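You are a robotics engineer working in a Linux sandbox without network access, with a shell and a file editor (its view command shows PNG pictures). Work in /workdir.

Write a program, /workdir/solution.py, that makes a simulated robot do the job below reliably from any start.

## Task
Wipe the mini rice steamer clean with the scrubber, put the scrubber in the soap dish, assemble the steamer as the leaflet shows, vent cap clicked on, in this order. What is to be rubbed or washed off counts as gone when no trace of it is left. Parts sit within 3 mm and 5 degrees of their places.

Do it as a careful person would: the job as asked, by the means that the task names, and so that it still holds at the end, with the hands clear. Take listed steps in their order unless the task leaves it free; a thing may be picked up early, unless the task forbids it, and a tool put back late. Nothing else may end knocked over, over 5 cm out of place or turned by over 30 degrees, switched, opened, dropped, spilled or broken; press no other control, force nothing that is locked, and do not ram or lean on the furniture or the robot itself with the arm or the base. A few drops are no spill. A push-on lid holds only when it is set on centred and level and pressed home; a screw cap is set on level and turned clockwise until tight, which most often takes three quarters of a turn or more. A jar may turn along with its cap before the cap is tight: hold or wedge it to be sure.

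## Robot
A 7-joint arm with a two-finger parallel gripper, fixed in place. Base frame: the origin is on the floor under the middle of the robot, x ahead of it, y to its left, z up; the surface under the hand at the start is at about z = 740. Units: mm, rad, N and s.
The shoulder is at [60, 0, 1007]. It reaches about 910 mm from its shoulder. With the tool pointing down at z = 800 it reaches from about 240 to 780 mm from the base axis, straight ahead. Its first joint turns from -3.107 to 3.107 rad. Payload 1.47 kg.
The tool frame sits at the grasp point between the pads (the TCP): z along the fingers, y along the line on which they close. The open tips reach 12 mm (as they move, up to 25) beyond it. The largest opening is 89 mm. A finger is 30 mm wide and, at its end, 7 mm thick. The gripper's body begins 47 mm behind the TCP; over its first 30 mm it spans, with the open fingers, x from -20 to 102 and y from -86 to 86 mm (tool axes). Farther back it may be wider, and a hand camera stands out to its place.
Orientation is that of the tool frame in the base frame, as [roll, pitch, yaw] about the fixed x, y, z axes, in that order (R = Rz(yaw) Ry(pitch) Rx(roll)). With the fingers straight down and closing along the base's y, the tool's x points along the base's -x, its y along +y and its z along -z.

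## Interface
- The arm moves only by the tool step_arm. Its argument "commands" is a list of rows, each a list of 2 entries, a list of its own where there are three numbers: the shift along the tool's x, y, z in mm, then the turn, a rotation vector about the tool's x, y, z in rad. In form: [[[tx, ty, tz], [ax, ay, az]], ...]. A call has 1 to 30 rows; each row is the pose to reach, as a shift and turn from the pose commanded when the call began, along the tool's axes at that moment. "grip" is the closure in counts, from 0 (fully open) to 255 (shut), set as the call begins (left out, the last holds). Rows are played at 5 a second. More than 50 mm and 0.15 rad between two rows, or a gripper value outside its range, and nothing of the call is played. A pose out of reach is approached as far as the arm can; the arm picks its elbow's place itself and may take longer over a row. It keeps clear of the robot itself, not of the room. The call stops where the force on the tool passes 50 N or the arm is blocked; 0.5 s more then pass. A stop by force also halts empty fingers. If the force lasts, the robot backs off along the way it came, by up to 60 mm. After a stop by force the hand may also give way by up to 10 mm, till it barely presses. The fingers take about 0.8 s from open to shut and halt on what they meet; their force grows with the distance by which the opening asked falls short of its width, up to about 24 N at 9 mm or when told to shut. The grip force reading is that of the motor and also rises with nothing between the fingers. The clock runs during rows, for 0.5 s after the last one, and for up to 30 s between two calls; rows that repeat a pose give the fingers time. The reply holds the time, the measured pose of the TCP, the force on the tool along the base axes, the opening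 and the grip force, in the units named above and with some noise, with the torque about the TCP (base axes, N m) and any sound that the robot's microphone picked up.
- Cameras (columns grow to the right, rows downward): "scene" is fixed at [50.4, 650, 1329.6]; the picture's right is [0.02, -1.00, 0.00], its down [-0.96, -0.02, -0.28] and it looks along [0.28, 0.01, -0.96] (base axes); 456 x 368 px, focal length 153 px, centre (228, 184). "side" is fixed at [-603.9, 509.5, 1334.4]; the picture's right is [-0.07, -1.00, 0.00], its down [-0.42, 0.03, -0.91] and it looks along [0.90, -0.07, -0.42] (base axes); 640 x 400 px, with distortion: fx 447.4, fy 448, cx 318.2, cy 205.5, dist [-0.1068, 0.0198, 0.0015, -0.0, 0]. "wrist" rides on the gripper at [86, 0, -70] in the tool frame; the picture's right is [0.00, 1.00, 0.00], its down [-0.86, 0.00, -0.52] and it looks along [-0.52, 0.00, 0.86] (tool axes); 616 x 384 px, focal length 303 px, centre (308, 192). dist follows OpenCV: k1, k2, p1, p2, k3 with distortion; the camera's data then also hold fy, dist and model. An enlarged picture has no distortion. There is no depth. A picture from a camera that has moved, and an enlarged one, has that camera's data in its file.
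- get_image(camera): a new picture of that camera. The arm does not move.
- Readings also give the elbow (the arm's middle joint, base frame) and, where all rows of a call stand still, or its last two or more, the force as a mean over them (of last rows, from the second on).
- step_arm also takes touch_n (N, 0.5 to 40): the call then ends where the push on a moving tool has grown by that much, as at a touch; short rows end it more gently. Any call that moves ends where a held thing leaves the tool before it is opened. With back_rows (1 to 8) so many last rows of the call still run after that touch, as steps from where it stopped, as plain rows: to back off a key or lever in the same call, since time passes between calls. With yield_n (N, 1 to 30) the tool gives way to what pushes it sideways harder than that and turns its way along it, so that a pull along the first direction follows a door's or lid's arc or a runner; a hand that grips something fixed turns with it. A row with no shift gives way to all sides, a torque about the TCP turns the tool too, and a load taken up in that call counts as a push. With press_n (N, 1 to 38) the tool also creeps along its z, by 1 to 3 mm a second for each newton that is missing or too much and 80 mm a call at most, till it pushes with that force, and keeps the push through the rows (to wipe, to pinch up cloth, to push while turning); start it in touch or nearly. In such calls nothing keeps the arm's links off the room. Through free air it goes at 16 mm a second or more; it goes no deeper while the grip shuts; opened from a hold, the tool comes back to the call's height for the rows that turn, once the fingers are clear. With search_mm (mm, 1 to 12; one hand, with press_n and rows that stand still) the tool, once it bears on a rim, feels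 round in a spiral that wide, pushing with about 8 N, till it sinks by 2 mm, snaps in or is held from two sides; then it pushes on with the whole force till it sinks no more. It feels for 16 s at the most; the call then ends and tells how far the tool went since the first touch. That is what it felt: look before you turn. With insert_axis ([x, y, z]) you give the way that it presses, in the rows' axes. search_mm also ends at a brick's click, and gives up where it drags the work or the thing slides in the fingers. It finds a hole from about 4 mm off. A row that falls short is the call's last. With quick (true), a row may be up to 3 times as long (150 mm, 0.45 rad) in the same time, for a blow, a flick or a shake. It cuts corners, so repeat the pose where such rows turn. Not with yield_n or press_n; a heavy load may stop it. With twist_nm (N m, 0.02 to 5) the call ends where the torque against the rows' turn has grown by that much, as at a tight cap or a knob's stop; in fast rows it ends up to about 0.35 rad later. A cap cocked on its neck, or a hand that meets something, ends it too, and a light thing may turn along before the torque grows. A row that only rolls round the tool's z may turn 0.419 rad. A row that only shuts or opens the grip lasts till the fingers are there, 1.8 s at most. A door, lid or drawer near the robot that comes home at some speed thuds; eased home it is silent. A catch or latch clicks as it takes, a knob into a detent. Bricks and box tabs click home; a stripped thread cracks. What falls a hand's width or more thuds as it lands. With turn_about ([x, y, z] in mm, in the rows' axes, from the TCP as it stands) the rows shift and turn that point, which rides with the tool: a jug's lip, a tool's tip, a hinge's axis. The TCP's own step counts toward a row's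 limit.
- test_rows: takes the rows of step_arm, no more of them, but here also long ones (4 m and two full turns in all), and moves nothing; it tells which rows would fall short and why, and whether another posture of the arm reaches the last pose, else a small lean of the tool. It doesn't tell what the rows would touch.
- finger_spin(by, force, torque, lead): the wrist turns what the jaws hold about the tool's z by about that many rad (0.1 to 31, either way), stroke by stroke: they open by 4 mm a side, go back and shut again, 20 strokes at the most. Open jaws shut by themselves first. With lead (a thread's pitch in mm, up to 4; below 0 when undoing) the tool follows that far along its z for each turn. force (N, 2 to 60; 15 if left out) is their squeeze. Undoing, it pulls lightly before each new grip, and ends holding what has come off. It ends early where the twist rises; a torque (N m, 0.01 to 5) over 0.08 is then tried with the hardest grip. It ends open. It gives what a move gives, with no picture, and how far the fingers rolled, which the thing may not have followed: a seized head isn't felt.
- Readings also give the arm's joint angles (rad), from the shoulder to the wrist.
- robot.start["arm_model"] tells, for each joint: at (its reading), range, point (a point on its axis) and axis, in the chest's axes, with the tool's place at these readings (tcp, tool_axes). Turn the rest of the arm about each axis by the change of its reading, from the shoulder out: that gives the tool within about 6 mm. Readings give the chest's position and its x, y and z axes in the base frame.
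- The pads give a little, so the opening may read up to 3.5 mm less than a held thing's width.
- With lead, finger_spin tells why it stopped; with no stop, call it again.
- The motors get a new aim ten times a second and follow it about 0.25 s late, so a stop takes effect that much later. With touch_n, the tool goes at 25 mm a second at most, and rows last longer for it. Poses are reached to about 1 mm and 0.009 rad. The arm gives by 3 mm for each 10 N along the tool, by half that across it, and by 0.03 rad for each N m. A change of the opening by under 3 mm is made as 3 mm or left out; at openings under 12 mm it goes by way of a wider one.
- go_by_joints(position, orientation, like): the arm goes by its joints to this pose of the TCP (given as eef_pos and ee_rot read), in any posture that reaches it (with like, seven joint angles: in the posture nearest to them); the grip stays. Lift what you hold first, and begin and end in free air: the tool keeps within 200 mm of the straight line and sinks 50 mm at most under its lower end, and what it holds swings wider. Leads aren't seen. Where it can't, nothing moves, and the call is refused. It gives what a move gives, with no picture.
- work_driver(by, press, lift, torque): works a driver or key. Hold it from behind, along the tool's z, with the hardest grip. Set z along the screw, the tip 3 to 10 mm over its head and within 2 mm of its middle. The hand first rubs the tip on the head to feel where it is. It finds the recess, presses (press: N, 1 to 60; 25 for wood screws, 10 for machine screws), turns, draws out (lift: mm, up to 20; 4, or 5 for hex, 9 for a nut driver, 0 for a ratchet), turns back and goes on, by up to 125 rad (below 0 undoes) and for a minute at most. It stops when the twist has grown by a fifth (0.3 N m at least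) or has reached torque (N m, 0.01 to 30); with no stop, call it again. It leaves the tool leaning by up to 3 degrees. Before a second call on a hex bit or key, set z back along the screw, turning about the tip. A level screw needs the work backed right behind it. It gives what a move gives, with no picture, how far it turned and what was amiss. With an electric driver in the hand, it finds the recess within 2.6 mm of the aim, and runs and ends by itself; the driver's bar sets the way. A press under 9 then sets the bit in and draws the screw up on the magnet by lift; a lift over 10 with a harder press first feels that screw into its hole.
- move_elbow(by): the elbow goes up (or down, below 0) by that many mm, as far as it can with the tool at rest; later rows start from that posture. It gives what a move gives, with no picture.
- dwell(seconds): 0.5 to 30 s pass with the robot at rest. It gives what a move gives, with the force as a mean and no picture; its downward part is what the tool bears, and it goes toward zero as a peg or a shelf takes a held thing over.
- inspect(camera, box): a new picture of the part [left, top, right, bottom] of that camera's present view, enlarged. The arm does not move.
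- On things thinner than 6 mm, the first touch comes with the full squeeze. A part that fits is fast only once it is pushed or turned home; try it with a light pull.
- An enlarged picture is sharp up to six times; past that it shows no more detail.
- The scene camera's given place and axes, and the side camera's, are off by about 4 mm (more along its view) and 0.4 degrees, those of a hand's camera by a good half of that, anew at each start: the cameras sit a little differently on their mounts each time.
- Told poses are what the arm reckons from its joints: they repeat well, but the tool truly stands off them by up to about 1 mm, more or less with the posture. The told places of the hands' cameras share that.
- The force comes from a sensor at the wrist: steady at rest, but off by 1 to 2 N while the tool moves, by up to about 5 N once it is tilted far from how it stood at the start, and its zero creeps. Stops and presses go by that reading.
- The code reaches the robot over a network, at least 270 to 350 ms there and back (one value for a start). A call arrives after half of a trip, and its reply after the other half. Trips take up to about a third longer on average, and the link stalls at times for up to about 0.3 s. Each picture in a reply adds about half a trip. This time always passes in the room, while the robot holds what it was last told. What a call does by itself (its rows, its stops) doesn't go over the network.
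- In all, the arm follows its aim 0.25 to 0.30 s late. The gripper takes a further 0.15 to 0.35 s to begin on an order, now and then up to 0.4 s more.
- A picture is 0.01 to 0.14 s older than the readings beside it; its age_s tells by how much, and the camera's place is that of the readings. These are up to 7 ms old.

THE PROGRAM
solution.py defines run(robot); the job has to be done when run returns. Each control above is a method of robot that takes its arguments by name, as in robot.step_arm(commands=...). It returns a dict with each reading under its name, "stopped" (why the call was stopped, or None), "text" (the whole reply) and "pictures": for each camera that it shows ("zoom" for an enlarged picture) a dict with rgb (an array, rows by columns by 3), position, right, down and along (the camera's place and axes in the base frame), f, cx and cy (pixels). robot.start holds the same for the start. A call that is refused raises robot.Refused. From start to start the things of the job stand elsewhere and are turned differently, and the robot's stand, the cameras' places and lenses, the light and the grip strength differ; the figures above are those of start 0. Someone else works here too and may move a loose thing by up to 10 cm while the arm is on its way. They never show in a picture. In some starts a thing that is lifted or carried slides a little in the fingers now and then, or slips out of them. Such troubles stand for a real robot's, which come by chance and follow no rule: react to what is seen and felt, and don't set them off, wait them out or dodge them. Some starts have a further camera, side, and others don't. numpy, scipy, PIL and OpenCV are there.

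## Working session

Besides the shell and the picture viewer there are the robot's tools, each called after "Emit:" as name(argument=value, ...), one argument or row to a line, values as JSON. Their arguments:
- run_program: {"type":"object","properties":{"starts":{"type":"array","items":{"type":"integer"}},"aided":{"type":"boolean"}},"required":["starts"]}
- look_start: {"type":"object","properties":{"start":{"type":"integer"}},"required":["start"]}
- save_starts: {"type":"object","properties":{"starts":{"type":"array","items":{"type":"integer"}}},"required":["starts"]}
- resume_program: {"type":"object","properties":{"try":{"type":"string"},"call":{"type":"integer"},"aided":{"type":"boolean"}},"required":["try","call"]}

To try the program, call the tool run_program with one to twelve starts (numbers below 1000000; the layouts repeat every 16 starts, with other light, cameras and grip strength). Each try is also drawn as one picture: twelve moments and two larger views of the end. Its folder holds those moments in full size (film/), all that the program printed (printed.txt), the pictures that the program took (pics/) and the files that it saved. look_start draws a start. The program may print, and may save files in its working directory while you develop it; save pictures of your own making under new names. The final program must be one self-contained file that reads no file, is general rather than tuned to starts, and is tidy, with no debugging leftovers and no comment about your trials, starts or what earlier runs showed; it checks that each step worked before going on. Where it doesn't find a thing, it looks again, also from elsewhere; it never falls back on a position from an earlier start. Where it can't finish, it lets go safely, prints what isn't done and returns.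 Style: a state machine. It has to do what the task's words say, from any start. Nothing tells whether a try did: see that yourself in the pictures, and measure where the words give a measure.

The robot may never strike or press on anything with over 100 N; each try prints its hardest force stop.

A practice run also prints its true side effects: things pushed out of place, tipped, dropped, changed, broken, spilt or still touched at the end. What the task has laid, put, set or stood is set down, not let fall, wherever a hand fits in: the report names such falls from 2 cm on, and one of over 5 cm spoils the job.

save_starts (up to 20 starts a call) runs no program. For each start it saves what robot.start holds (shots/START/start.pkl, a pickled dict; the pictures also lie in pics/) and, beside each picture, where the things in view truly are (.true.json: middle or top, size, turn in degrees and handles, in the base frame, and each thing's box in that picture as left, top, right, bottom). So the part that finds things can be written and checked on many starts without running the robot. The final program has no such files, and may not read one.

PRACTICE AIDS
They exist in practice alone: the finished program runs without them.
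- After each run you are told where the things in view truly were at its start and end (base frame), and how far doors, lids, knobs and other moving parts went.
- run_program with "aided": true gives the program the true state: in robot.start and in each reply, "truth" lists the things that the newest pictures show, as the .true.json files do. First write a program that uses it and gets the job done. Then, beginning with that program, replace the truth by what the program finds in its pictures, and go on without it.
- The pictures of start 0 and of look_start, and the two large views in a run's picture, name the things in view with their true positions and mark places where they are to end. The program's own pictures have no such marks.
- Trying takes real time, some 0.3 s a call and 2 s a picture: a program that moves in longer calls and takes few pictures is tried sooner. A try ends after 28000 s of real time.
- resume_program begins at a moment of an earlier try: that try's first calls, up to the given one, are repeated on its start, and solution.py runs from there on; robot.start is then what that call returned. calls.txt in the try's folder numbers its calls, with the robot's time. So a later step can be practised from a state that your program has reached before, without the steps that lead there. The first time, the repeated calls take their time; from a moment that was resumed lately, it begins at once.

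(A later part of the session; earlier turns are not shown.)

View /workdir/v/a.png

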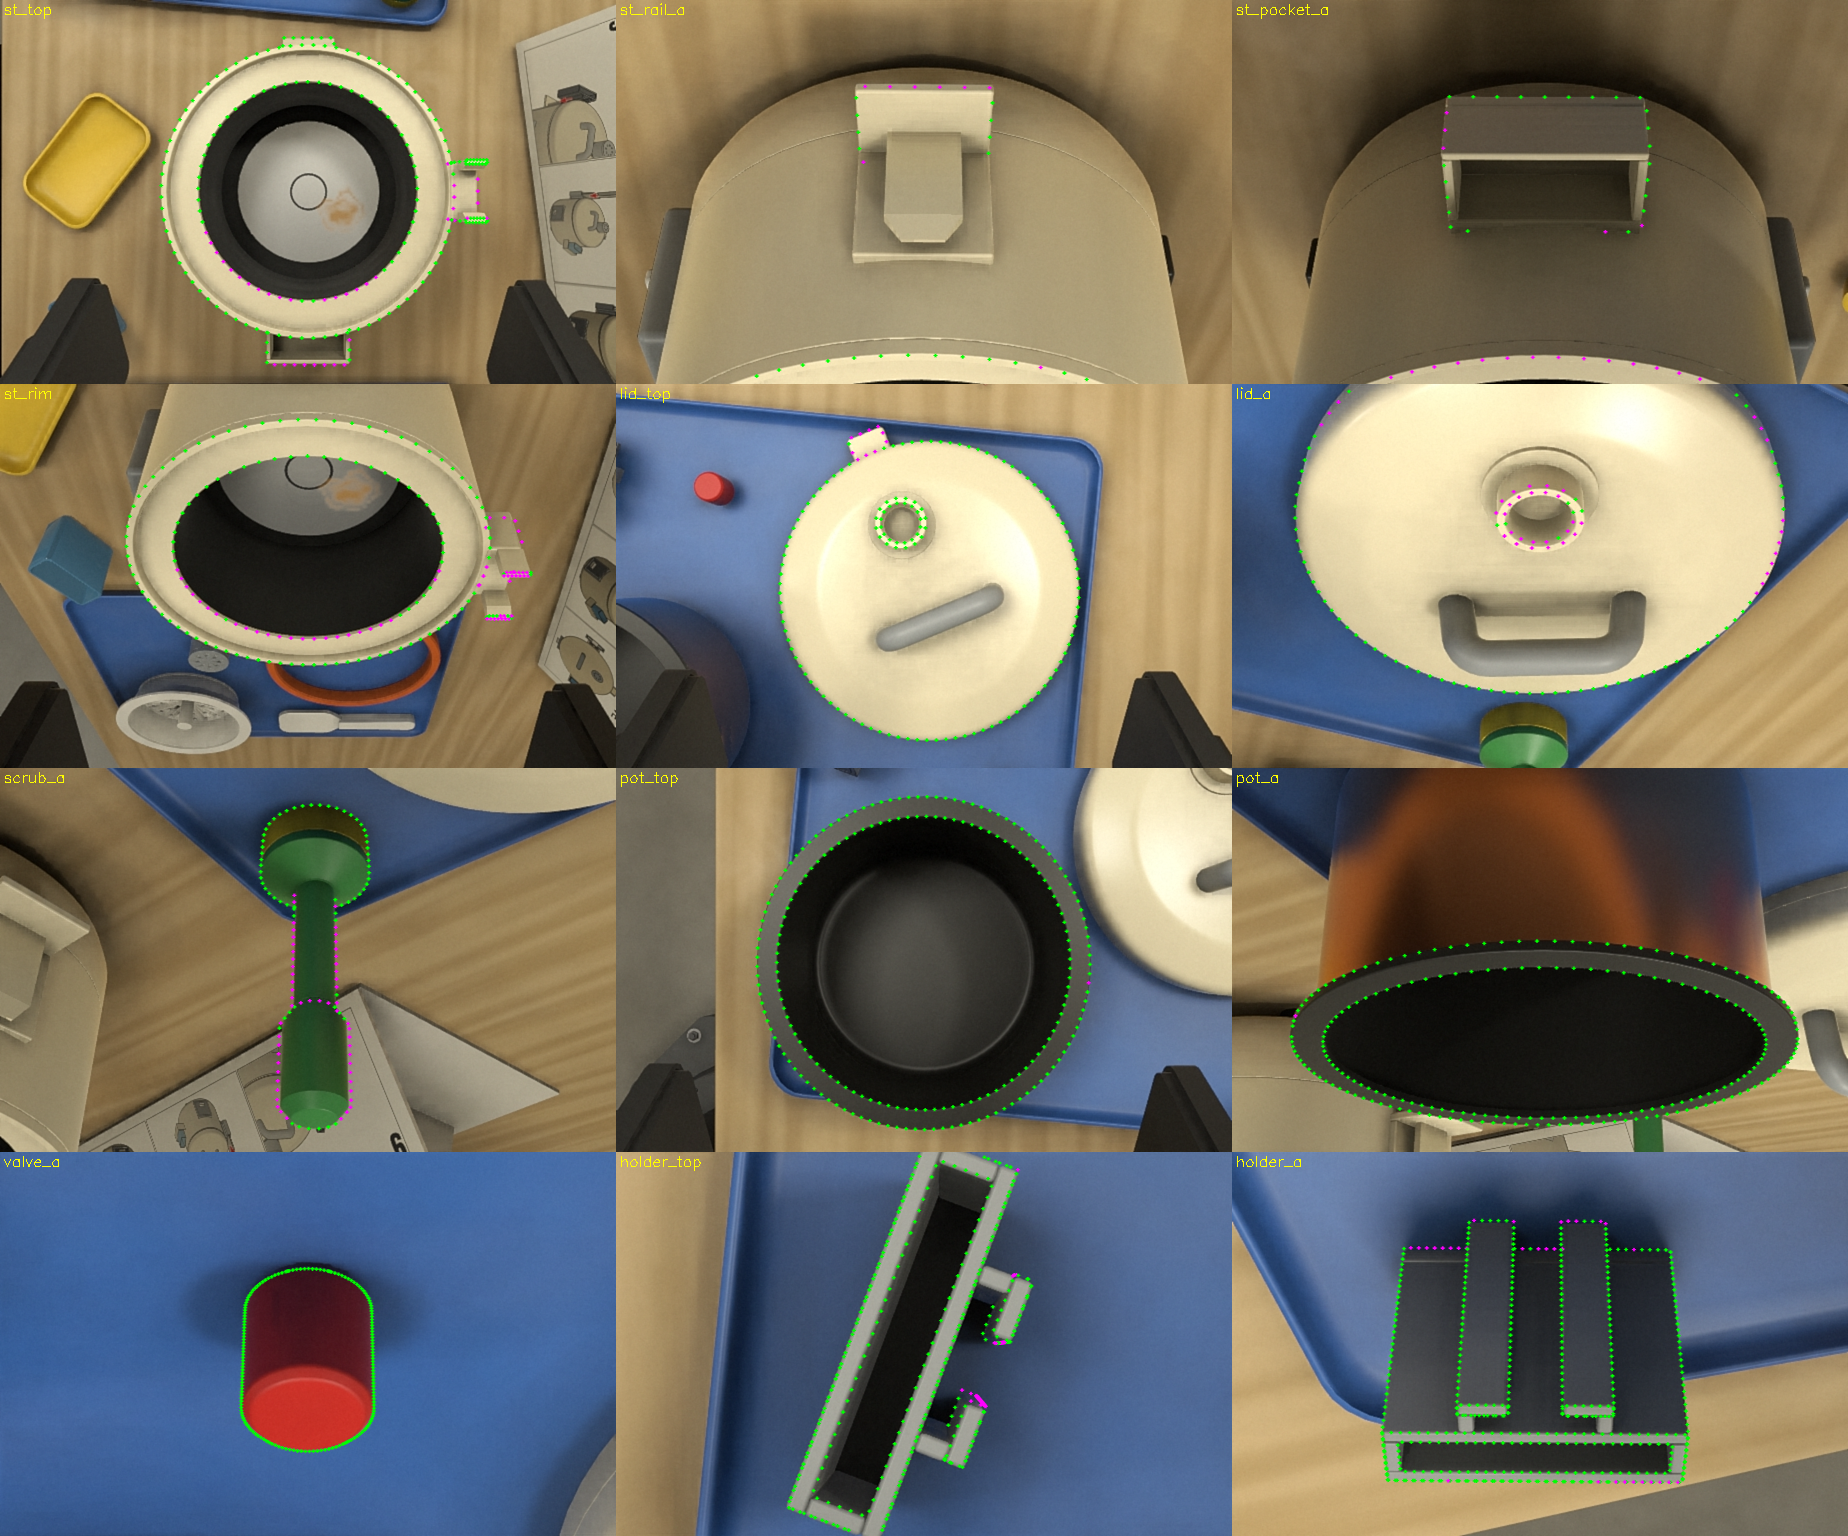

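```bash
cd /workdir; ls; ls src dev runs v; cat src/10_geometry.py; cat src/20_shapes.py
```

```text
dev
pics
runs
shots
solution.py
src
start0
v
dev:
base.py
e1.py
e2.py
e3.py
kin.py
m1.py
m2.py
m3.py
m4.py
m5.py
m6.py
m7.py
meas.py
mont.py
vt.py

runs:
002_start1
003_start1
004_start1
005_start1
006_start1

src:
10_geometry.py
20_shapes.py
30_vision.py

v:
a.png
b.png
scene0.png
scene1.png
side0.png
side1.png
wrist0.png
wrist1.png
import enum

import cv2
import numpy as np
from scipy.spatial import ConvexHull
from scipy.spatial.transform import Rotation

# ---------------------------------------------------------------------------------------
# Geometry. Lengths are in mm, angles in rad, and a pose is a 4 x 4 matrix.
# ---------------------------------------------------------------------------------------

PI = np.pi
UP = np.array([0.0, 0.0, 1.0])


def wrap(angle):
    return (angle + PI) % (2 * PI) - PI


def unit(v):
    return v / np.maximum(np.linalg.norm(v, axis=-1, keepdims=True), 1e-9)


def heading(v):
    return np.arctan2(v[1], v[0])


def level(angle):
    """The level unit vector with that heading."""
    return np.array([np.cos(angle), np.sin(angle), 0.0])


def pose(position=(0, 0, 0), turn=(0, 0, 0)):
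    T = np.eye(4)
    T[:3, :3] = Rotation.from_rotvec(turn).as_matrix()
    T[:3, 3] = position
    return T


def upright(position, yaw=0.0):
    return pose(position, UP * yaw)


def inverse(T):
    out = np.eye(4)
    out[:3, :3] = T[:3, :3].T
    out[:3, 3] = -T[:3, :3].T @ T[:3, 3]
    return out


def apply(T, points):
    return np.asarray(points, float) @ T[:3, :3].T + T[:3, 3]


def turn_of(T):
    return Rotation.from_matrix(T[:3, :3]).as_rotvec()


def shifted(T, by):
    return pose(by) @ T


def raised(T, by):
    return shifted(T, UP * by)


def yaw_of(T):
    return heading(T[:3, 0])


def tilt_of(T):
    return np.arccos(np.clip(T[2, 2], -1, 1))


def swing(a, b):
    """The shortest turn that takes the unit vector a to b."""
    axis = np.cross(a, b)
    return unit(axis) * np.arctan2(np.linalg.norm(axis), a @ b)


def tool_pose(position, yaw, lean=(0, 0, 0)):
    """Fingers down and the camera's side toward yaw, then turned by the level vector lean."""
    return pose(position, lean) @ pose(turn=UP * yaw) @ pose(turn=(PI, 0, 0))


def lean_and_yaw(tool):
    lean = swing(-UP, tool[:3, 2])
    return lean, yaw_of(pose(turn=-lean) @ tool)


def lean_toward(direction, angle):
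    """The lean that points the fingers toward that heading by that angle."""
    return np.cross(level(direction), UP) * angle


# ---------------------------------------------------------------------------------------
# The shapes of the things. Each has its origin in the middle of its foot, z up.
# ---------------------------------------------------------------------------------------

def circle(radius, z, at=(0, 0)):
    angles = np.linspace(0, 2 * PI, 72 if radius > 30 else 36, endpoint=False)
    return np.c_[at[0] + radius * np.cos(angles), at[1] + radius * np.sin(angles),
                 np.full(len(angles), z)]


def lathe(*profile, at=(0, 0)):
    return np.vstack([circle(radius, z, at) for radius, z in profile])


def rectangle(x0, x1, y0, y1, z):
    return np.array([[x0, y0, z], [x1, y0, z], [x1, y1, z], [x0, y1, z]], float)


def block(x0, x1, y0, y1, z0, z1):
    return np.vstack([rectangle(x0, x1, y0, y1, z0), rectangle(x0, x1, y0, y1, z1)])


def rounded(half_x, half_y, radius, z):
    points = circle(radius, z)
    points[:, :2] += np.sign(np.roll(points, -1, 0) + points)[:, :2] * [half_x - radius,
                                                                        half_y - radius]
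    return points


def slab(half_outline, z0, z1):
    """A flat piece that is symmetric about the x axis."""
    return np.array([[x, side * y, z] for x, y in half_outline for side in (1, -1)
                     for z in (z0, z1)], float)


def ball(centre, radius):
    rings = [(radius * np.cos(a), radius * np.sin(a)) for a in np.radians(range(-75, 90, 15))]
    return lathe(*rings)[::2] + centre


class Solid:
    """A convex body. It hides what lies behind it, and its outline may show as an edge."""

    def __init__(self, points, outlined=True):
        hull = ConvexHull(points)
        self.points = points[hull.vertices]
        self.planes = np.unique(hull.equations.round(5), axis=0)
        self.outlined = outlined

    def hides(self, points, eye, margin):
        """Which points cannot be seen from eye, with the body grown by margin."""
        a = points @ self.planes[:, :3].T + self.planes[:, 3] - margin
        b = self.planes[:, :3] @ eye + self.planes[:, 3] - margin
        t = a / np.where(np.abs(a - b) < 1e-9, 1e-9, a - b)
        enter = np.where(a > b, t, 0).max(axis=1)
        leave = np.where(a < b, t, 1).min(axis=1)
        return np.maximum(enter, 0) < np.minimum(leave, 1)

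    def holds(self, points, margin):
        return (points @ self.planes[:, :3].T + self.planes[:, 3]).max(axis=1) < margin


class Rim:
    """A sharp closed edge. With a window, it shows only through that other loop.
    bright is 1 or -1 where its inner side is the brighter or the darker one."""

    def __init__(self, points, bright=0, window=None):
        self.points, self.bright, self.window = points, bright, window


class Shape:
    """symmetry: how often it repeats in a turn (0: round). spots: points of its colour.
    shade: how much a change of brightness counts beside one of colour, at its edges."""

    def __init__(self, name, colour, spots, solids, rims=(), symmetry=0, shade=0.5):
        self.name, self.colour, self.spots = name, colour, np.array(spots, float)
        self.solids, self.rims, self.symmetry, self.shade = solids, rims, symmetry, shade
        self.points = np.vstack([part.points for part in (*solids, *rims)])
        self.radius = np.hypot(self.points[:, 0], self.points[:, 1]).max()
        self.height = self.points[:, 2].max()
        self.size = max(self.radius, self.height / 2)
        self.middle = UP * self.height / 2


def wall(inner, outer, z0, z1):
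    """A ring wall, made of convex pieces that only hide."""
    points = [circle(r, z)[::6] for r in (inner / np.cos(PI / 12), outer) for z in (z0, z1)]
    return [Solid(np.vstack([p[[i - 1, i]] for p in points]), False) for i in range(12)]


DECK_Z, PLATE_Z = 120.8, 45.2
WELL_RADIUS, PLATE_RADIUS = 69.6, 55.8

STEAMER = Shape(
    'steamer', 'cream', circle(79, DECK_Z)[::6],
    [Solid(lathe((80, 6), (91.3, 30), (91.3, DECK_Z - 1)), False),
     Solid(block(89, 124.5, -29.7, 29.7, 55.5, 79)),
     Solid(block(-118.7, -89, -19.7, 19.7, 53, 55.6)),
     Solid(block(-18.5, -13, 93.3, 106.1, 124, 137.1), False),
     Solid(block(13, 18.5, 93.3, 106.1, 124, 137.1), False),
     Solid(np.vstack([block(-18.5, -13, 93.3, 106.1, 105, 137.1),
                      block(13, 18.5, 93.3, 106.1, 105, 125.9)])[[0, 3, 4, 7, 9, 10, 13, 14]]
           * [1, 1, 0] + np.outer([105, 105, 125.9, 125.9] * 2, UP)),
     Solid(block(-30, 30, -97, -85, 25, 85), False)],
    [Rim(circle(WELL_RADIUS, DECK_Z), -1), Rim(circle(91.6, 125.8)),
     Rim(rectangle(-18.5, -16, 93.3, 106.1, 142.3), 1),
     Rim(rectangle(16, 18.5, 93.3, 106.1, 142.3), 1)],
    symmetry=1, shade=0.8)

SCRUBBER = Shape(
    'scrubber', 'green', [(0, 0, 130), (0, 0, 110), (0, 0, 100)],
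    [Solid(lathe((8.5, 87), (13, 94), (13, 125), (9, 130))),
     Solid(lathe((8.5, 28), (8.5, 88))),
     Solid(lathe((22.6, 0), (23, 13), (23, 19), (8.5, 30)))], shade=0.25)

DISH = Shape(
    'soap dish', 'yellow', [(x, y, 4) for x in (-30, 0, 30) for y in (-15, 15)],
    [Solid(np.vstack([rounded(55, 33, 14, 0), rounded(58, 35.7, 16, 14)]))],
    symmetry=2, shade=0.2)

POT = Shape(
    'pot', 'dark', circle(30, 3)[::4],
    [Solid(lathe((58, 0), (67, 9), (67, 84)), False),
     Solid(lathe((73.4, 84.3), (73.4, 87)))],
    [Rim(circle(64.7, 87), -1)], shade=0.8)

BASKET = Shape(
    'basket', 'white', circle(66.5, 35)[::6],
    [Solid(lathe((72.6, 32.5), (72.6, 35))), Solid(lathe((50, 0), (62, 32)), False)],
    [Rim(circle(60.3, 35), -1), Rim(circle(7.8, 35), 1)], shade=0.8)

RING = Shape(
    'sealing ring', 'orange', circle(80, 16)[::6],
    wall(76.5, 84, 1, 15),
    [Rim(circle(75.2, 14), window=circle(75.3, 2)), Rim(circle(75.2, 2), window=circle(75.3, 14))],
    shade=0.2)
RING.solids.append(Solid(lathe((83, 0), (85, 2), (85, 14), (83, 16))))

LID = Shape(
    'lid', 'cream', circle(72, 26)[::6],
    [Solid(lathe((92, 5), (92, 14), (89, 20), (82, 24), (70, 27), (40, 30.5), (5, 31.5))),
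     Solid(block(-11, 11, 88, 105.5, 6, 14)),
     Solid(np.vstack([ball((x, -9, 56.5), 6.5) for x in (-24, 24)]
                     + [ball((x, -9, 49), 6.5) for x in (-31, 31)]
                     + [circle(6.5, 31, (x, -9)) for x in (-33.5, 33.5)]), False),
     Solid(lathe((14.3, 28), (14.3, 39.2), at=(0, 42)), False)],
    [Rim(circle(11.4, 39.5, (0, 42)), -1), Rim(circle(14.3, 39.5, (0, 42)), 1)],
    symmetry=1, shade=0.7)

VALVE = Shape(
    'valve', 'red', [(0, 0, 21), (3, 0, 21), (-3, 0, 21)],
    [Solid(lathe((8.3, 0), (9.5, 1.2), (9.5, 19.8), (8.3, 21)))], shade=0.2)

CAP = Shape(
    'vent cap', 'grey', np.vstack([circle(16, 27)[::6], [(0, 0, 27)]]),
    [Solid(lathe((19, 0), (19, 27)))], [Rim(circle(19, 27))], shade=0.5)

CUP = Shape(
    'drip cup', 'teal', [(0, y, z) for y in (-12, 0, 12) for z in (15, 30)],
    [Solid(np.vstack([rounded(12.6, 26, 4, 0), rounded(12.6, 26, 4, 48)]))],
    symmetry=2, shade=0.3)

HOLDER = Shape(
    'paddle holder', 'grey', [(x, y, 55) for x in (-10.2, 1.5) for y in (-20, 0, 20)],
    [Solid(block(-11.6, 2.9, -29.7, 29.7, 0, 55)),
     Solid(block(2.9, 10.9, 12.2, 14.9, 0, 55), False), Solid(block(8, 10.9, 5.2, 14.9, 0, 55)),
     Solid(block(2.9, 10.9, -14.9, -12.2, 0, 55), False), Solid(block(8, 10.9, -14.9, -5.2, 0, 55))],
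    [Rim(rectangle(-8.8, 0.1, -26.9, 26.9, 55), -1), Rim(rectangle(-11.6, 2.9, -29.7, 29.7, 55), 1),
     Rim(rectangle(8, 10.9, 5.2, 14.9, 55), 1), Rim(rectangle(8, 10.9, -14.9, -5.2, 55), 1)],
    symmetry=1, shade=0.7)

PADDLE = Shape(
    'paddle', 'white', [(-65, 0, 9), (-45, 12, 9), (-45, -12, 9), (-25, 0, 9), (10, 0, 13),
                        (40, 0, 13), (65, 0, 13)],
    [Solid(slab([(-80, 14), (-78.5, 19), (-75, 22.5), (-70, 24), (-23, 24), (-17, 21.5),
                 (-6, 9.5)], 4.5, 8.5)),
     Solid(slab([(-7, 7.5), (71, 10), (76, 8.7), (79, 5.5), (80, 2)], 0.5, 12.5))],
    symmetry=1, shade=0.5)
```

```bash
cd /workdir; cat src/30_vision.py; cat dev/kin.py; cat dev/vt.py; cat dev/m7.py
```

```text
# ---------------------------------------------------------------------------------------
# Seeing: a shape's edges are projected into a picture and drawn onto the edges there.
# ---------------------------------------------------------------------------------------

# log(red / green), log(blue / green), the spread round them, the least and most brightness
COLOURS = {
    'green': (-0.60, -0.55, 0.30, 35, 256), 'yellow': (0.19, -1.10, 0.30, 70, 256),
    'orange': (0.66, -0.45, 0.22, 60, 256), 'red': (1.05, -0.03, 0.33, 60, 256),
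    'teal': (-0.43, 0.21, 0.15, 45, 200), 'cream': (0.05, -0.17, 0.13, 135, 256),
    'white': (0.02, -0.07, 0.12, 110, 256), 'grey': (-0.02, 0.01, 0.15, 45, 215),
    'dark': (-0.01, -0.01, 0.22, 0, 125), 'blue': (-0.42, 0.48, 0.18, 45, 256),
    'wood': (0.20, -0.42, 0.13, 60, 235)}


def likeness(rgb, colour):
    """From 0 to 1: how well each pixel matches the named colour."""
    red, blue, spread, dimmest, brightest = COLOURS[colour]
    log = np.log(rgb + 5)
    away = np.hypot(log[..., 0] - log[..., 1] - red, log[..., 2] - log[..., 1] - blue) / spread
    value = rgb.max(axis=-1)
    return np.clip(2.2 - 1.7 * away, 0, 1) * (value >= dimmest) * (value <= brightest)


class View:
    """A picture, its camera's pose, and the (shape, pose) pairs known to be in the way."""

    def __init__(self, picture, camera, screens=()):
        self.rgb = cv2.GaussianBlur(picture['rgb'].astype(np.float32), (0, 0), 0.8)
        self.camera, self.screens = camera, list(screens)
        self.focal = picture['f']
        self.centre = np.array([picture['cx'], picture['cy']]) - 0.5

    def project(self, points):
        local = apply(inverse(self.camera), points)
        depth = np.maximum(local[..., 2], 1.0)
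        return local[..., :2] / depth[..., None] * self.focal + self.centre, depth

    def on_plane(self, pixels, z):
        rays = np.c_[(np.atleast_2d(pixels) - self.centre) / self.focal,
                     np.ones(len(np.atleast_2d(pixels)))] @ self.camera[:3, :3].T
        eye = self.camera[:3, 3]
        return eye + rays * ((z - eye[2]) / np.minimum(rays[:, 2:], -1e-3))

    def shows(self, points, margin=1.5):
        pixels, depth = self.project(points)
        seen = (depth > 25) & (pixels > 3).all(1) & (pixels < np.array(self.rgb.shape[1::-1]) - 4).all(1)
        for shape, where in self.screens:
            local = inverse(where)
            for solid in shape.solids:
                seen &= ~solid.hides(apply(local, points), apply(local, self.camera[:3, 3]), margin)
        return seen

    def sample(self, pixels, image=None):
        pixels = pixels.astype(np.float32)
        return cv2.remap(self.rgb if image is None else image, pixels[..., 0], pixels[..., 1],
                         cv2.INTER_LINEAR, borderMode=cv2.BORDER_REPLICATE)


def channels(rgb, shade):
    """Brightness, red against green and blue against both."""
    return rgb @ np.array([[shade / 3, 0.7, -0.35], [shade / 3, -0.7, -0.35],
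                           [shade / 3, 0, 0.7]], np.float32)


def along_loop(loop, spacing):
    """Evenly spaced points on a closed line, and its direction at each."""
    steps = np.roll(loop, -1, 0) - loop
    lengths = np.linalg.norm(steps, axis=1)
    ends = np.cumsum(lengths)
    count = max(16, int(ends[-1] / spacing))
    at = (np.arange(count) + 0.5) * ends[-1] / count
    i = np.searchsorted(ends, at)
    directions = unit(steps[i])
    return loop[i] + directions * (at - ends[i] + lengths[i])[:, None], directions


def inside(polygon, pixels):
    polygon = polygon.astype(np.float32)
    return np.array([cv2.pointPolygonTest(polygon, (float(u), float(v)), False) >= 0
                     for u, v in pixels])


def edges(shape, where, view, spacing=None):
    """The shape's edge points that the view should show, their directions and their signs."""
    spacing = spacing or shape.size / 18
    eye = apply(inverse(where), view.camera[:3, 3])
    parts = []
    for solid in shape.solids:
        pixels, depth = view.project(apply(where, solid.points))
        if solid.outlined and depth.min() > 5:
            order = cv2.convexHull(pixels.astype(np.float32), returnPoints=False)[:, 0]
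            parts.append((*along_loop(solid.points[order], spacing), 0, None))
    parts += [(*along_loop(rim.points, spacing), rim.bright, rim.window) for rim in shape.rims]
    found = [np.zeros((0, 7))]
    for points, directions, bright, window in parts:
        if window is None:
            seen = np.ones(len(points), bool)
            for solid in shape.solids:
                seen &= ~solid.hides(points, eye, -0.35)
        else:
            seen = inside(view.project(apply(where, window))[0],
                          view.project(apply(where, points))[0])
        found.append(np.c_[points, directions, np.full(len(points), bright)][seen])
    found = np.vstack(found)
    found = found[view.shows(apply(where, found[:, :3]))]
    return found[:, :3], found[:, 3:6], found[:, 6]


def normals_in(view, where, points, directions):
    """The pixels of edge points, their depths, and the normals that point out of a rim."""
    pixels, depth = view.project(apply(where, points))
    tangents = unit(view.project(apply(where, points + 0.1 * directions))[0] - pixels)
    return pixels, depth, tangents[:, ::-1] * [-1, 1]


def match(shape, where, view, reach):
    """Finds the picture's edge within reach of each of the shape's edge points.
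    Gives the points, the pixels found, the normals, and which were found at all."""
    points, directions, bright = edges(shape, where, view)
    if len(points) < 8:
        return np.zeros((0, 3)), np.zeros((0, 2)), np.zeros((0, 2)), np.zeros(0, bool)
    pixels, depth, normals = normals_in(view, where, points, directions)
    span = max(2.5, reach * view.focal / np.median(depth))
    offsets = np.arange(-np.ceil(span) - 1.5, np.ceil(span) + 1.6, 0.5)
    across = pixels[:, None] + normals[:, None] * offsets[:, None]
    aside = normals[:, None, ::-1] * [1, -1]
    profile = channels(sum(view.sample(across + k * aside) for k in (-1.5, 0, 1.5)) / 3, shape.shade)
    slope = (profile[:, 4:] - profile[:, :-4]) / 2
    strength = np.linalg.norm(slope, axis=2) * (slope[..., 0] * bright[:, None] <= 0)
    before, here, after = strength[:, :-2], strength[:, 1:-1], strength[:, 2:]
    offsets = offsets[3:-3]
    worth = np.sqrt(here) * ((here > before) & (here >= after) & (here > 2.0)) \
        * np.exp(-0.7 * (offsets / span) ** 2)
    pick = (np.arange(len(points)), worth.argmax(axis=1))
    a, b, c = before[pick], here[pick], after[pick]
    offset = offsets[pick[1]] + 0.25 * (a - c) / np.minimum(a - 2 * b + c, -1e-6)
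    found = worth[pick] > 0
    return points, pixels + normals * np.where(found, offset, 0)[:, None], normals, found


class Fit:
    """A pose with the share of the edge points that agree with it, and their number."""

    def __init__(self, where, share, count):
        self.pose, self.share, self.count = where, share, count

    def good(self, share=0.6):
        return self.share >= share and self.count >= 25


def misses(view, where, points, targets, normals):
    """How far each point lies from its edge, in mm at the point."""
    pixels, depth = view.project(apply(where, points))
    return ((pixels - targets) * normals).sum(1) * depth / view.focal


def adjust(residuals, spread, start, scale):
    """Robust least squares for parameters that are expected within spread of zero."""
    x, free = start.copy(), np.flatnonzero(spread)
    for _ in range(4):
        r = residuals(x)
        J = np.stack([(residuals(x + 1e-3 * spread * (np.arange(len(x)) == i)) - r) / 1e-3
                      for i in free], axis=1)
        weights = min(1, 60 / max(len(r), 1)) / (scale ** 2 * (1 + (r / scale) ** 2) ** 2)
        x[free] -= spread[free] * np.linalg.solve(
            (J.T * weights) @ J + np.eye(len(free)), (J.T * weights) @ r + x[free] / spread[free])
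    return x


def fit(shape, guess, views, spread, reach, pivot=None):
    """Refines a pose. spread: how far it may shift along and turn about the pivot's axes."""
    pivot = upright(guess[:3, 3]) if pivot is None else pivot
    rest, spread = inverse(pivot) @ guess, np.array(spread, float)

    def placed(x):
        return pivot @ pose(x[:3], x[3:]) @ rest

    x = np.zeros(6)
    for within in [r for r in (reach, reach, reach / 2, reach / 4) if r > 1.2] + [1.2, 0.8]:
        matches = [match(shape, placed(x), view, within) for view in views]

        def residuals(y):
            return np.concatenate([misses(view, placed(y), p[ok], q[ok], n[ok])
                                   for view, (p, q, n, ok) in zip(views, matches)])

        x = adjust(residuals, spread, x, max(0.35, within / 2.5))
    count = sum(len(m[0]) for m in matches)
    grain = max(np.linalg.norm(view.camera[:3, 3] - placed(x)[:3, 3]) / view.focal for view in views)
    return Fit(placed(x), (np.abs(residuals(x)) < 0.4 + 0.7 * grain).sum() / max(count, 1), count)


def scan(shape, guess, view, reach, yaws):
    """The best of the poses that lie within reach of a guess and are turned by one of yaws."""
    pixel = view.project(apply(guess, shape.middle))[1] / view.focal
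    step = max(reach / 10, pixel, 1.0)
    image = cv2.GaussianBlur(channels(view.rgb, shape.shade), (0, 0), 0.6 * step / pixel)
    slopes = [cv2.Sobel(image, cv2.CV_32F, *axis) * (step / pixel / 8) for axis in ((1, 0), (0, 1))]
    grid = np.arange(-reach, reach + step / 2, step)
    shifts = np.stack(np.meshgrid(grid, grid, [0.0]), axis=-1).reshape(-1, 3)
    best, best_score = guess, -1
    for yaw in yaws:
        where = shifted(pose(turn=UP * yaw) @ shifted(guess, -guess[:3, 3]), guess[:3, 3])
        points, directions, _ = edges(shape, where, view, shape.size / 9)
        if len(points) < 8:
            continue
        normals = normals_in(view, where, points, directions)[2].astype(np.float32)
        pixels = view.project(apply(where, points) + shifts[:, None])[0]
        du, dv = (view.sample(pixels, s) for s in slopes)
        nu, nv = normals[:, :1], normals[:, 1:]
        across = np.linalg.norm(du * nu + dv * nv, axis=2)
        along = np.linalg.norm(du * nv - dv * nu, axis=2)
        scores = np.tanh(np.maximum(across - along, 0) / 14).mean(axis=1)
        if scores.max() > best_score:
            best, best_score = shifted(where, shifts[scores.argmax()]), scores.max()
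    return best


def colour_share(shape, where, view):
    spots = apply(where, shape.spots)
    spots = spots[view.shows(spots, 0)]
    if not len(spots):
        return 0.0
    return likeness(view.sample(view.project(spots)[0][None]), shape.colour).mean()


class Chain:
    """The arm's joints as screws, from robot.start['arm_model']."""
    def __init__(self, start):
        m = start['arm_model']
        A = np.array(start['chest axes'], float).T
        o = np.array(start['chest position'], float)
        self.at = np.array(m['at'])
        self.lo, self.hi = np.array(m['range']).T
        self.points = np.array(m['point']) @ A.T + o
        self.axes = np.array(m['axis']) @ A.T
        self.axes /= np.linalg.norm(self.axes, axis=1)[:, None]
        self.p0 = A @ m['tcp'] + o
        self.R0 = Rot.from_matrix(A @ np.array(m['tool_axes']).T).as_matrix()
        self.shoulder = self.points[0]

    def forward(self, q):
        R, t = np.eye(3), np.zeros(3)
        turns = Rot.from_rotvec(self.axes * (q - self.at)[:, None]).as_matrix()
        points, axes = np.zeros((7, 3)), np.zeros((7, 3))
        for i in range(7):
            points[i], axes[i] = R @ self.points[i] + t, R @ self.axes[i]
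            t = t + R @ (self.points[i] - turns[i] @ self.points[i])
            R = R @ turns[i]
        p = R @ self.p0 + t
        return p, R @ self.R0, np.vstack([np.cross(axes, p - points).T, axes.T]), points

    def solve(self, p, R):
        az = np.arctan2(p[1] - self.shoulder[1], p[0] - self.shoulder[0])
        q = np.array([az, 0.1, 0, 1.7, 0, 1.35, wrap(az - split(R)[1])])
        free = [0, 1, 3, 4, 5, 6]
        w = np.array([1, 1, 1, 250, 250, 250.])
        for _ in range(60):
            pq, Rq, J, _ = self.forward(q)
            e = np.r_[p - pq, Rot.from_matrix(R @ Rq.T).as_rotvec()] * w
            if np.abs(e).max() < 0.05:
                q[6] = wrap(q[6])
                return q
            J = J[:, free] * w[:, None]
            d = J.T @ np.linalg.solve(J @ J.T + 30 * np.eye(6), e)
            q[free] += d * min(1, 0.4 / np.abs(d).max())
        return None
import glob,pickle,os,time,sys
for f in sorted(glob.glob('/workdir/src/[123]*.py')): exec(compile(open(f).read(),f,'exec'))
np.set_printoptions(precision=2,suppress=True,linewidth=180)
X0=pose((85.7,0,-70.7),(0,-np.arcsin(.517),0))@pose(turn=(0,0,PI/2))
X1=X0@pose([0.99,-0.88,1.4],np.array([2.59,-3.85,-4.5])*1e-3)
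def load(f,X=X1):
    d=pickle.load(open(f,'rb')); T=np.eye(4); T[:3,:3]=d['R']; T[:3,3]=d['p']
    v=View(d,T@X); v.raw=d['rgb']; v.name=os.path.basename(f)[:-4]; v.tool=T; return v
def overlay(v,items,txt=''):
    im=v.raw[...,::-1].copy()
    for shape,where in items:
        p,q,n,ok=match(shape,where,v,0.8)
        if len(p):
            r=np.abs(misses(v,where,p,q,n))
            for u,o,e in zip(v.project(apply(where,p))[0],ok,r):
                cv2.circle(im,tuple(np.round(u*16).astype(int)),20,(0,255,0) if o and e<.5 else (255,0,255),-1,cv2.LINE_AA,4)
    cv2.putText(im,getattr(v,'name','')+' '+txt,(3,14),0,.5,(0,255,255),1)
    c=np.zeros((384,616,3),np.uint8); c[:im.shape[0],:im.shape[1]]=im[:384,:616]; return c
def sheet(ims,out='/workdir/v/a.png',cols=3,sc=1):
    ims=list(ims)
    while len(ims)%cols: ims.append(ims[0]*0)
    M=np.vstack([np.hstack(ims[i:i+cols]) for i in range(0,len(ims),cols)])
    cv2.imwrite(out,M if sc==1 else cv2.resize(M,None,fx=sc,fy=sc,interpolation=cv2.INTER_AREA))
exec(open('vt.py').read())
from scipy.spatial import cKDTree
from scipy.optimize import least_squares
D='/workdir/runs/006_start1/'
rad=np.radians
def dims(build,p0,c,yaw,pats,sig=1.0,zs=0.2):
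    vs=[load(f) for p in pats for f in sorted(glob.glob(D+p+'_*.pkl'))]
    keys=list(p0); x0=np.r_[[p0[k] for k in keys],0,0,0,0]; S=np.r_[[sig]*len(keys),5,5,zs,1 if yaw is not None else .001]
    def mk(x):
        class P: pass
        for k,v in zip(keys,x): setattr(P,k,v)
        return build(P),upright(np.array(c)+x[-4:-1],rad((yaw or 0)+x[-1]))
    x=x0.copy()
    for reach in (3,2,1.5,1,1):
        sh,w=mk(x); M=[]
        for v in vs:
            p,q,n,ok=match(sh,w,v,reach); M.append((q[ok],n[ok],v.project(apply(w,p[ok]))[1]/v.focal))
        def res(x):
            sh,w=mk(x); r=[]
            for v,(q,n,g) in zip(vs,M):
                if not len(q): continue
                p,d,_=edges(sh,w,v,sh.size/60); u,_,nn=normals_in(v,w,p,d)
                i=cKDTree(np.c_[u,nn*8]).query(np.c_[q,n*8])[1]
                r.append(((u[i]-q)*nn[i]).sum(1)*g)
            return np.concatenate(r)
        r=res(x); J=np.stack([(res(x+.1*(np.arange(len(x))==i))-res(x-.1*(np.arange(len(x))==i)))/.2 for i in range(len(x))],1)
        J[np.abs(J).max(1)>3]=0
        d=np.zeros(len(x))
        for _ in range(8):
            e=r+J@d; s=max(.3,reach/4); wt=.15/(s*s*(1+(e/s)**2)**2)
            d=-np.linalg.solve((J.T*wt)@J+np.diag(1/S**2),(J.T*wt)@r+(x-x0)/S**2)
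        x+=d
    sh,w=mk(x); print(pats,{k:round(float(v),2) for k,v in zip(keys,x)},w[:3,3],np.degrees(yaw_of(w)).round(1),'med %.2f in %.2f'%(np.median(np.abs(res(x))),(np.abs(res(x))<.4).mean()))
    return [overlay(v,[(sh,w)]) for v in vs]
def SH(sol,rims=(),shade=.5): return Shape('','',[],sol,rims,shade=shade)
Z=743.6; ims={}
todo=sys.argv[1:]
def job(n,*a,**k):
    if n in todo or not todo: ims[n]=dims(*a,**k)
job('valve',lambda P:SH([Solid(lathe((P.r-P.c0,0),(P.r,P.c0),(P.r,P.h-P.c1),(P.r-P.c1,P.h)))],shade=.2),dict(r=9.3,h=20.6,c0=1.2,c1=1.2),(367.5,457,Z),None,['valve'])
job('cap',lambda P:SH([Solid(lathe((P.r0,0),(P.r,P.h)))],[Rim(circle(P.r,P.h))]),dict(r=18.8,r0=18.8,h=26.8),(372.5,-173.5,Z),None,['cap'])
job('cup',lambda P:SH([Solid(np.vstack([rounded(P.a0,P.b0,P.r,0),rounded(P.a,P.b,P.r,P.h)]))],shade=.3),dict(a0=12.5,b0=25.5,a=12.8,b=26,r=4,h=48),(286.5,-37,739.8),-147.3,['cup'])
job('dish',lambda P:SH([Solid(np.vstack([rounded(P.a0,P.b0,P.r,0),rounded(P.a,P.b,P.r,P.h)]))],shade=.2),dict(a0=54,b0=34,a=56,b=35,r=15,h=14),(276,95,739.8),52.5,['dish'],sig=2)
job('scrubber',lambda P:SH([Solid(lathe((P.s,P.k0),(P.k,P.k1),(P.k,P.k2),(P.t,P.h))),Solid(lathe((P.s,26),(P.s,P.k0+1))),Solid(lathe((P.r0,0),(P.r,13),(P.r,P.z),(P.s,P.z2)))],shade=.25),dict(s=8,k0=87,k=12.2,k1=94,k2=125,t=8.5,h=130,r0=22.6,r=23,z=19,z2=30),(549.5,252,Z),None,['scrubber'],sig=2)
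job('pot',lambda P:SH([Solid(lathe((58,0),(67,9),(67,84)),False),Solid(lathe((P.r,P.h-P.t),(P.r,P.h)))],[Rim(circle(P.i,P.h),-1)],.8),dict(r=73.4,h=86.6,t=2.7,i=64.7),(321.5,321.7,Z),None,['pot'])
job('basket',lambda P:SH([Solid(lathe((P.r,P.h-P.t),(P.r,P.h))),Solid(lathe((50,0),(62,32)),False)],[Rim(circle(P.i,P.h),-1),Rim(circle(P.p,P.ph),1)],.8),dict(r=72.6,h=35,t=2.5,i=60.3,p=7.8,ph=35),(331.2,-294.2,Z),None,['basket'])
job('ring',lambda P:SH([Solid(lathe((P.r-P.c,0),(P.r,P.c),(P.r,P.h-P.c),(P.r-P.c,P.h)))],[Rim(circle(P.i,P.z1),window=circle(P.i+.1,P.z0)),Rim(circle(P.i,P.z0),window=circle(P.i+.1,P.z1)),Rim(circle(P.i2,P.h),window=circle(P.i+1,P.z1))][:2],.2),dict(r=85,c=2,h=16,i=75.2,z0=2,z1=14,i2=77),(511.5,-197.5,Z),None,['ring'],sig=2)
job('lid',lambda P:SH([Solid(lathe((P.r0,P.z0),(P.r,P.z1),(89,P.z2),(82,P.z3),(70,P.z4),(40,30.5),(5,31.5))),Solid(block(-P.tw,P.tw,88,P.tl,P.t0,P.t1)),Solid(lathe((P.so,28),(P.so,P.sh-.3),at=(0,P.sy)),False),
  Solid(np.vstack([ball((x,P.hy,P.hz),P.hr) for x in(-P.hx,P.hx)]),False)],[Rim(circle(P.si,P.sh,(0,P.sy)),-1),Rim(circle(P.so,P.sh,(0,P.sy)),1)],.7),dict(r0=92,z0=5,r=92,z1=14,z2=20,z3=24,z4=27,tw=11,tl=105.5,t0=6,t1=14,so=14.3,si=11.4,sh=39.5,sy=42,hy=-9,hz=56.5,hr=6.5,hx=24),(502.4,394.8,Z),23,['lid','socket'],sig=2)
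job('holder',lambda P:SH([Solid(block(-11.6,P.b,-P.w,P.w,0,P.h)),Solid(block(P.b,P.l1,12.2,P.c1,0,P.h),False),Solid(block(P.b,P.l1,-P.c1,-12.2,0,P.h),False),Solid(block(P.l0,P.l1,P.c0,P.c1,0,P.h)),Solid(block(P.l0,P.l1,-P.c1,-P.c0,0,P.h))],[Rim(rectangle(P.s0,P.s1,-P.sw,P.sw,P.h),-1),Rim(rectangle(-11.6,P.b,-P.w,P.w,P.h),1),Rim(rectangle(P.l0,P.l1,P.c0,P.c1,P.h),1),Rim(rectangle(P.l0,P.l1,-P.c1,-P.c0,P.h),1)],.7),dict(b=2.9,w=29.7,h=55,l0=8,l1=10.9,c0=5.2,c1=14.9,s0=-8.8,s1=.1,sw=26.9),(289.4,462.1,Z),-20,['holder'])
job('paddle',lambda P:SH([Solid(slab([(-80,P.a),(-78.5,P.b),(-75,P.c),(-70,P.d),(-23,P.e),(-17,P.f),(-6,P.g)],P.z0,P.z1)),Solid(slab([(P.x0,P.h0),(71,P.h1),(76,P.h2),(79,P.h3),(P.x1,2)],P.z2,P.z3))]),dict(a=14,b=19,c=22.5,d=24,e=24,f=21.5,g=9.5,z0=4.5,z1=8.5,x0=-7,h0=7.5,h1=10,h2=8.7,h3=5.5,x1=80,z2=.5,z3=12.5),(512,-338,Z),0,['paddle'],sig=2)
job('steamer',lambda P:SH([Solid(lathe((80,6),(90.5,30),(90.5,119.8)),False),Solid(block(89,P.px,-P.py,P.py,P.pz0,P.pz),False),Solid(block(P.sx,-89,-P.sy,P.sy,P.sz0,P.sz)),
  Solid(np.vstack([block(P.f0,P.f1,-P.fy,P.fy,P.sz,P.fz),rectangle(P.t0,P.t1,-P.ty,P.ty,P.tz)]))],
  [Rim(circle(P.w,P.d),-1),Rim(circle(P.r,P.lz)),Rim(rectangle(-P.k1,-P.k0,P.y0,P.y1,P.kz),1),Rim(rectangle(P.k0,P.k1,P.y0,P.y1,P.kz),1),Rim(rectangle(P.ix0,P.ix1,-P.iy,P.iy,P.pz),-1),Rim(rectangle(80,P.px,-P.py,P.py,P.pz),1)],.8),
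  dict(px=124.5,py=29.7,pz0=55.5,pz=79,sx=-118.7,sy=19.7,sz0=53,sz=55.6,f0=-102.7,f1=-99.1,fy=11.1,fz=88,t0=-101.7,t1=-100.3,ty=6.5,tz=96.4,w=69.6,d=120.8,r=91.6,lz=125.8,k0=16,k1=18.5,y0=93.3,y1=106.1,kz=142.3,ix0=94.3,ix1=121.8,iy=27),(469.4,68.5,740),-90,['steamer','rail','pocket','fork'],zs=.01)
pickle.dump(ims,open('/tmp/ims.pkl','wb'))
```

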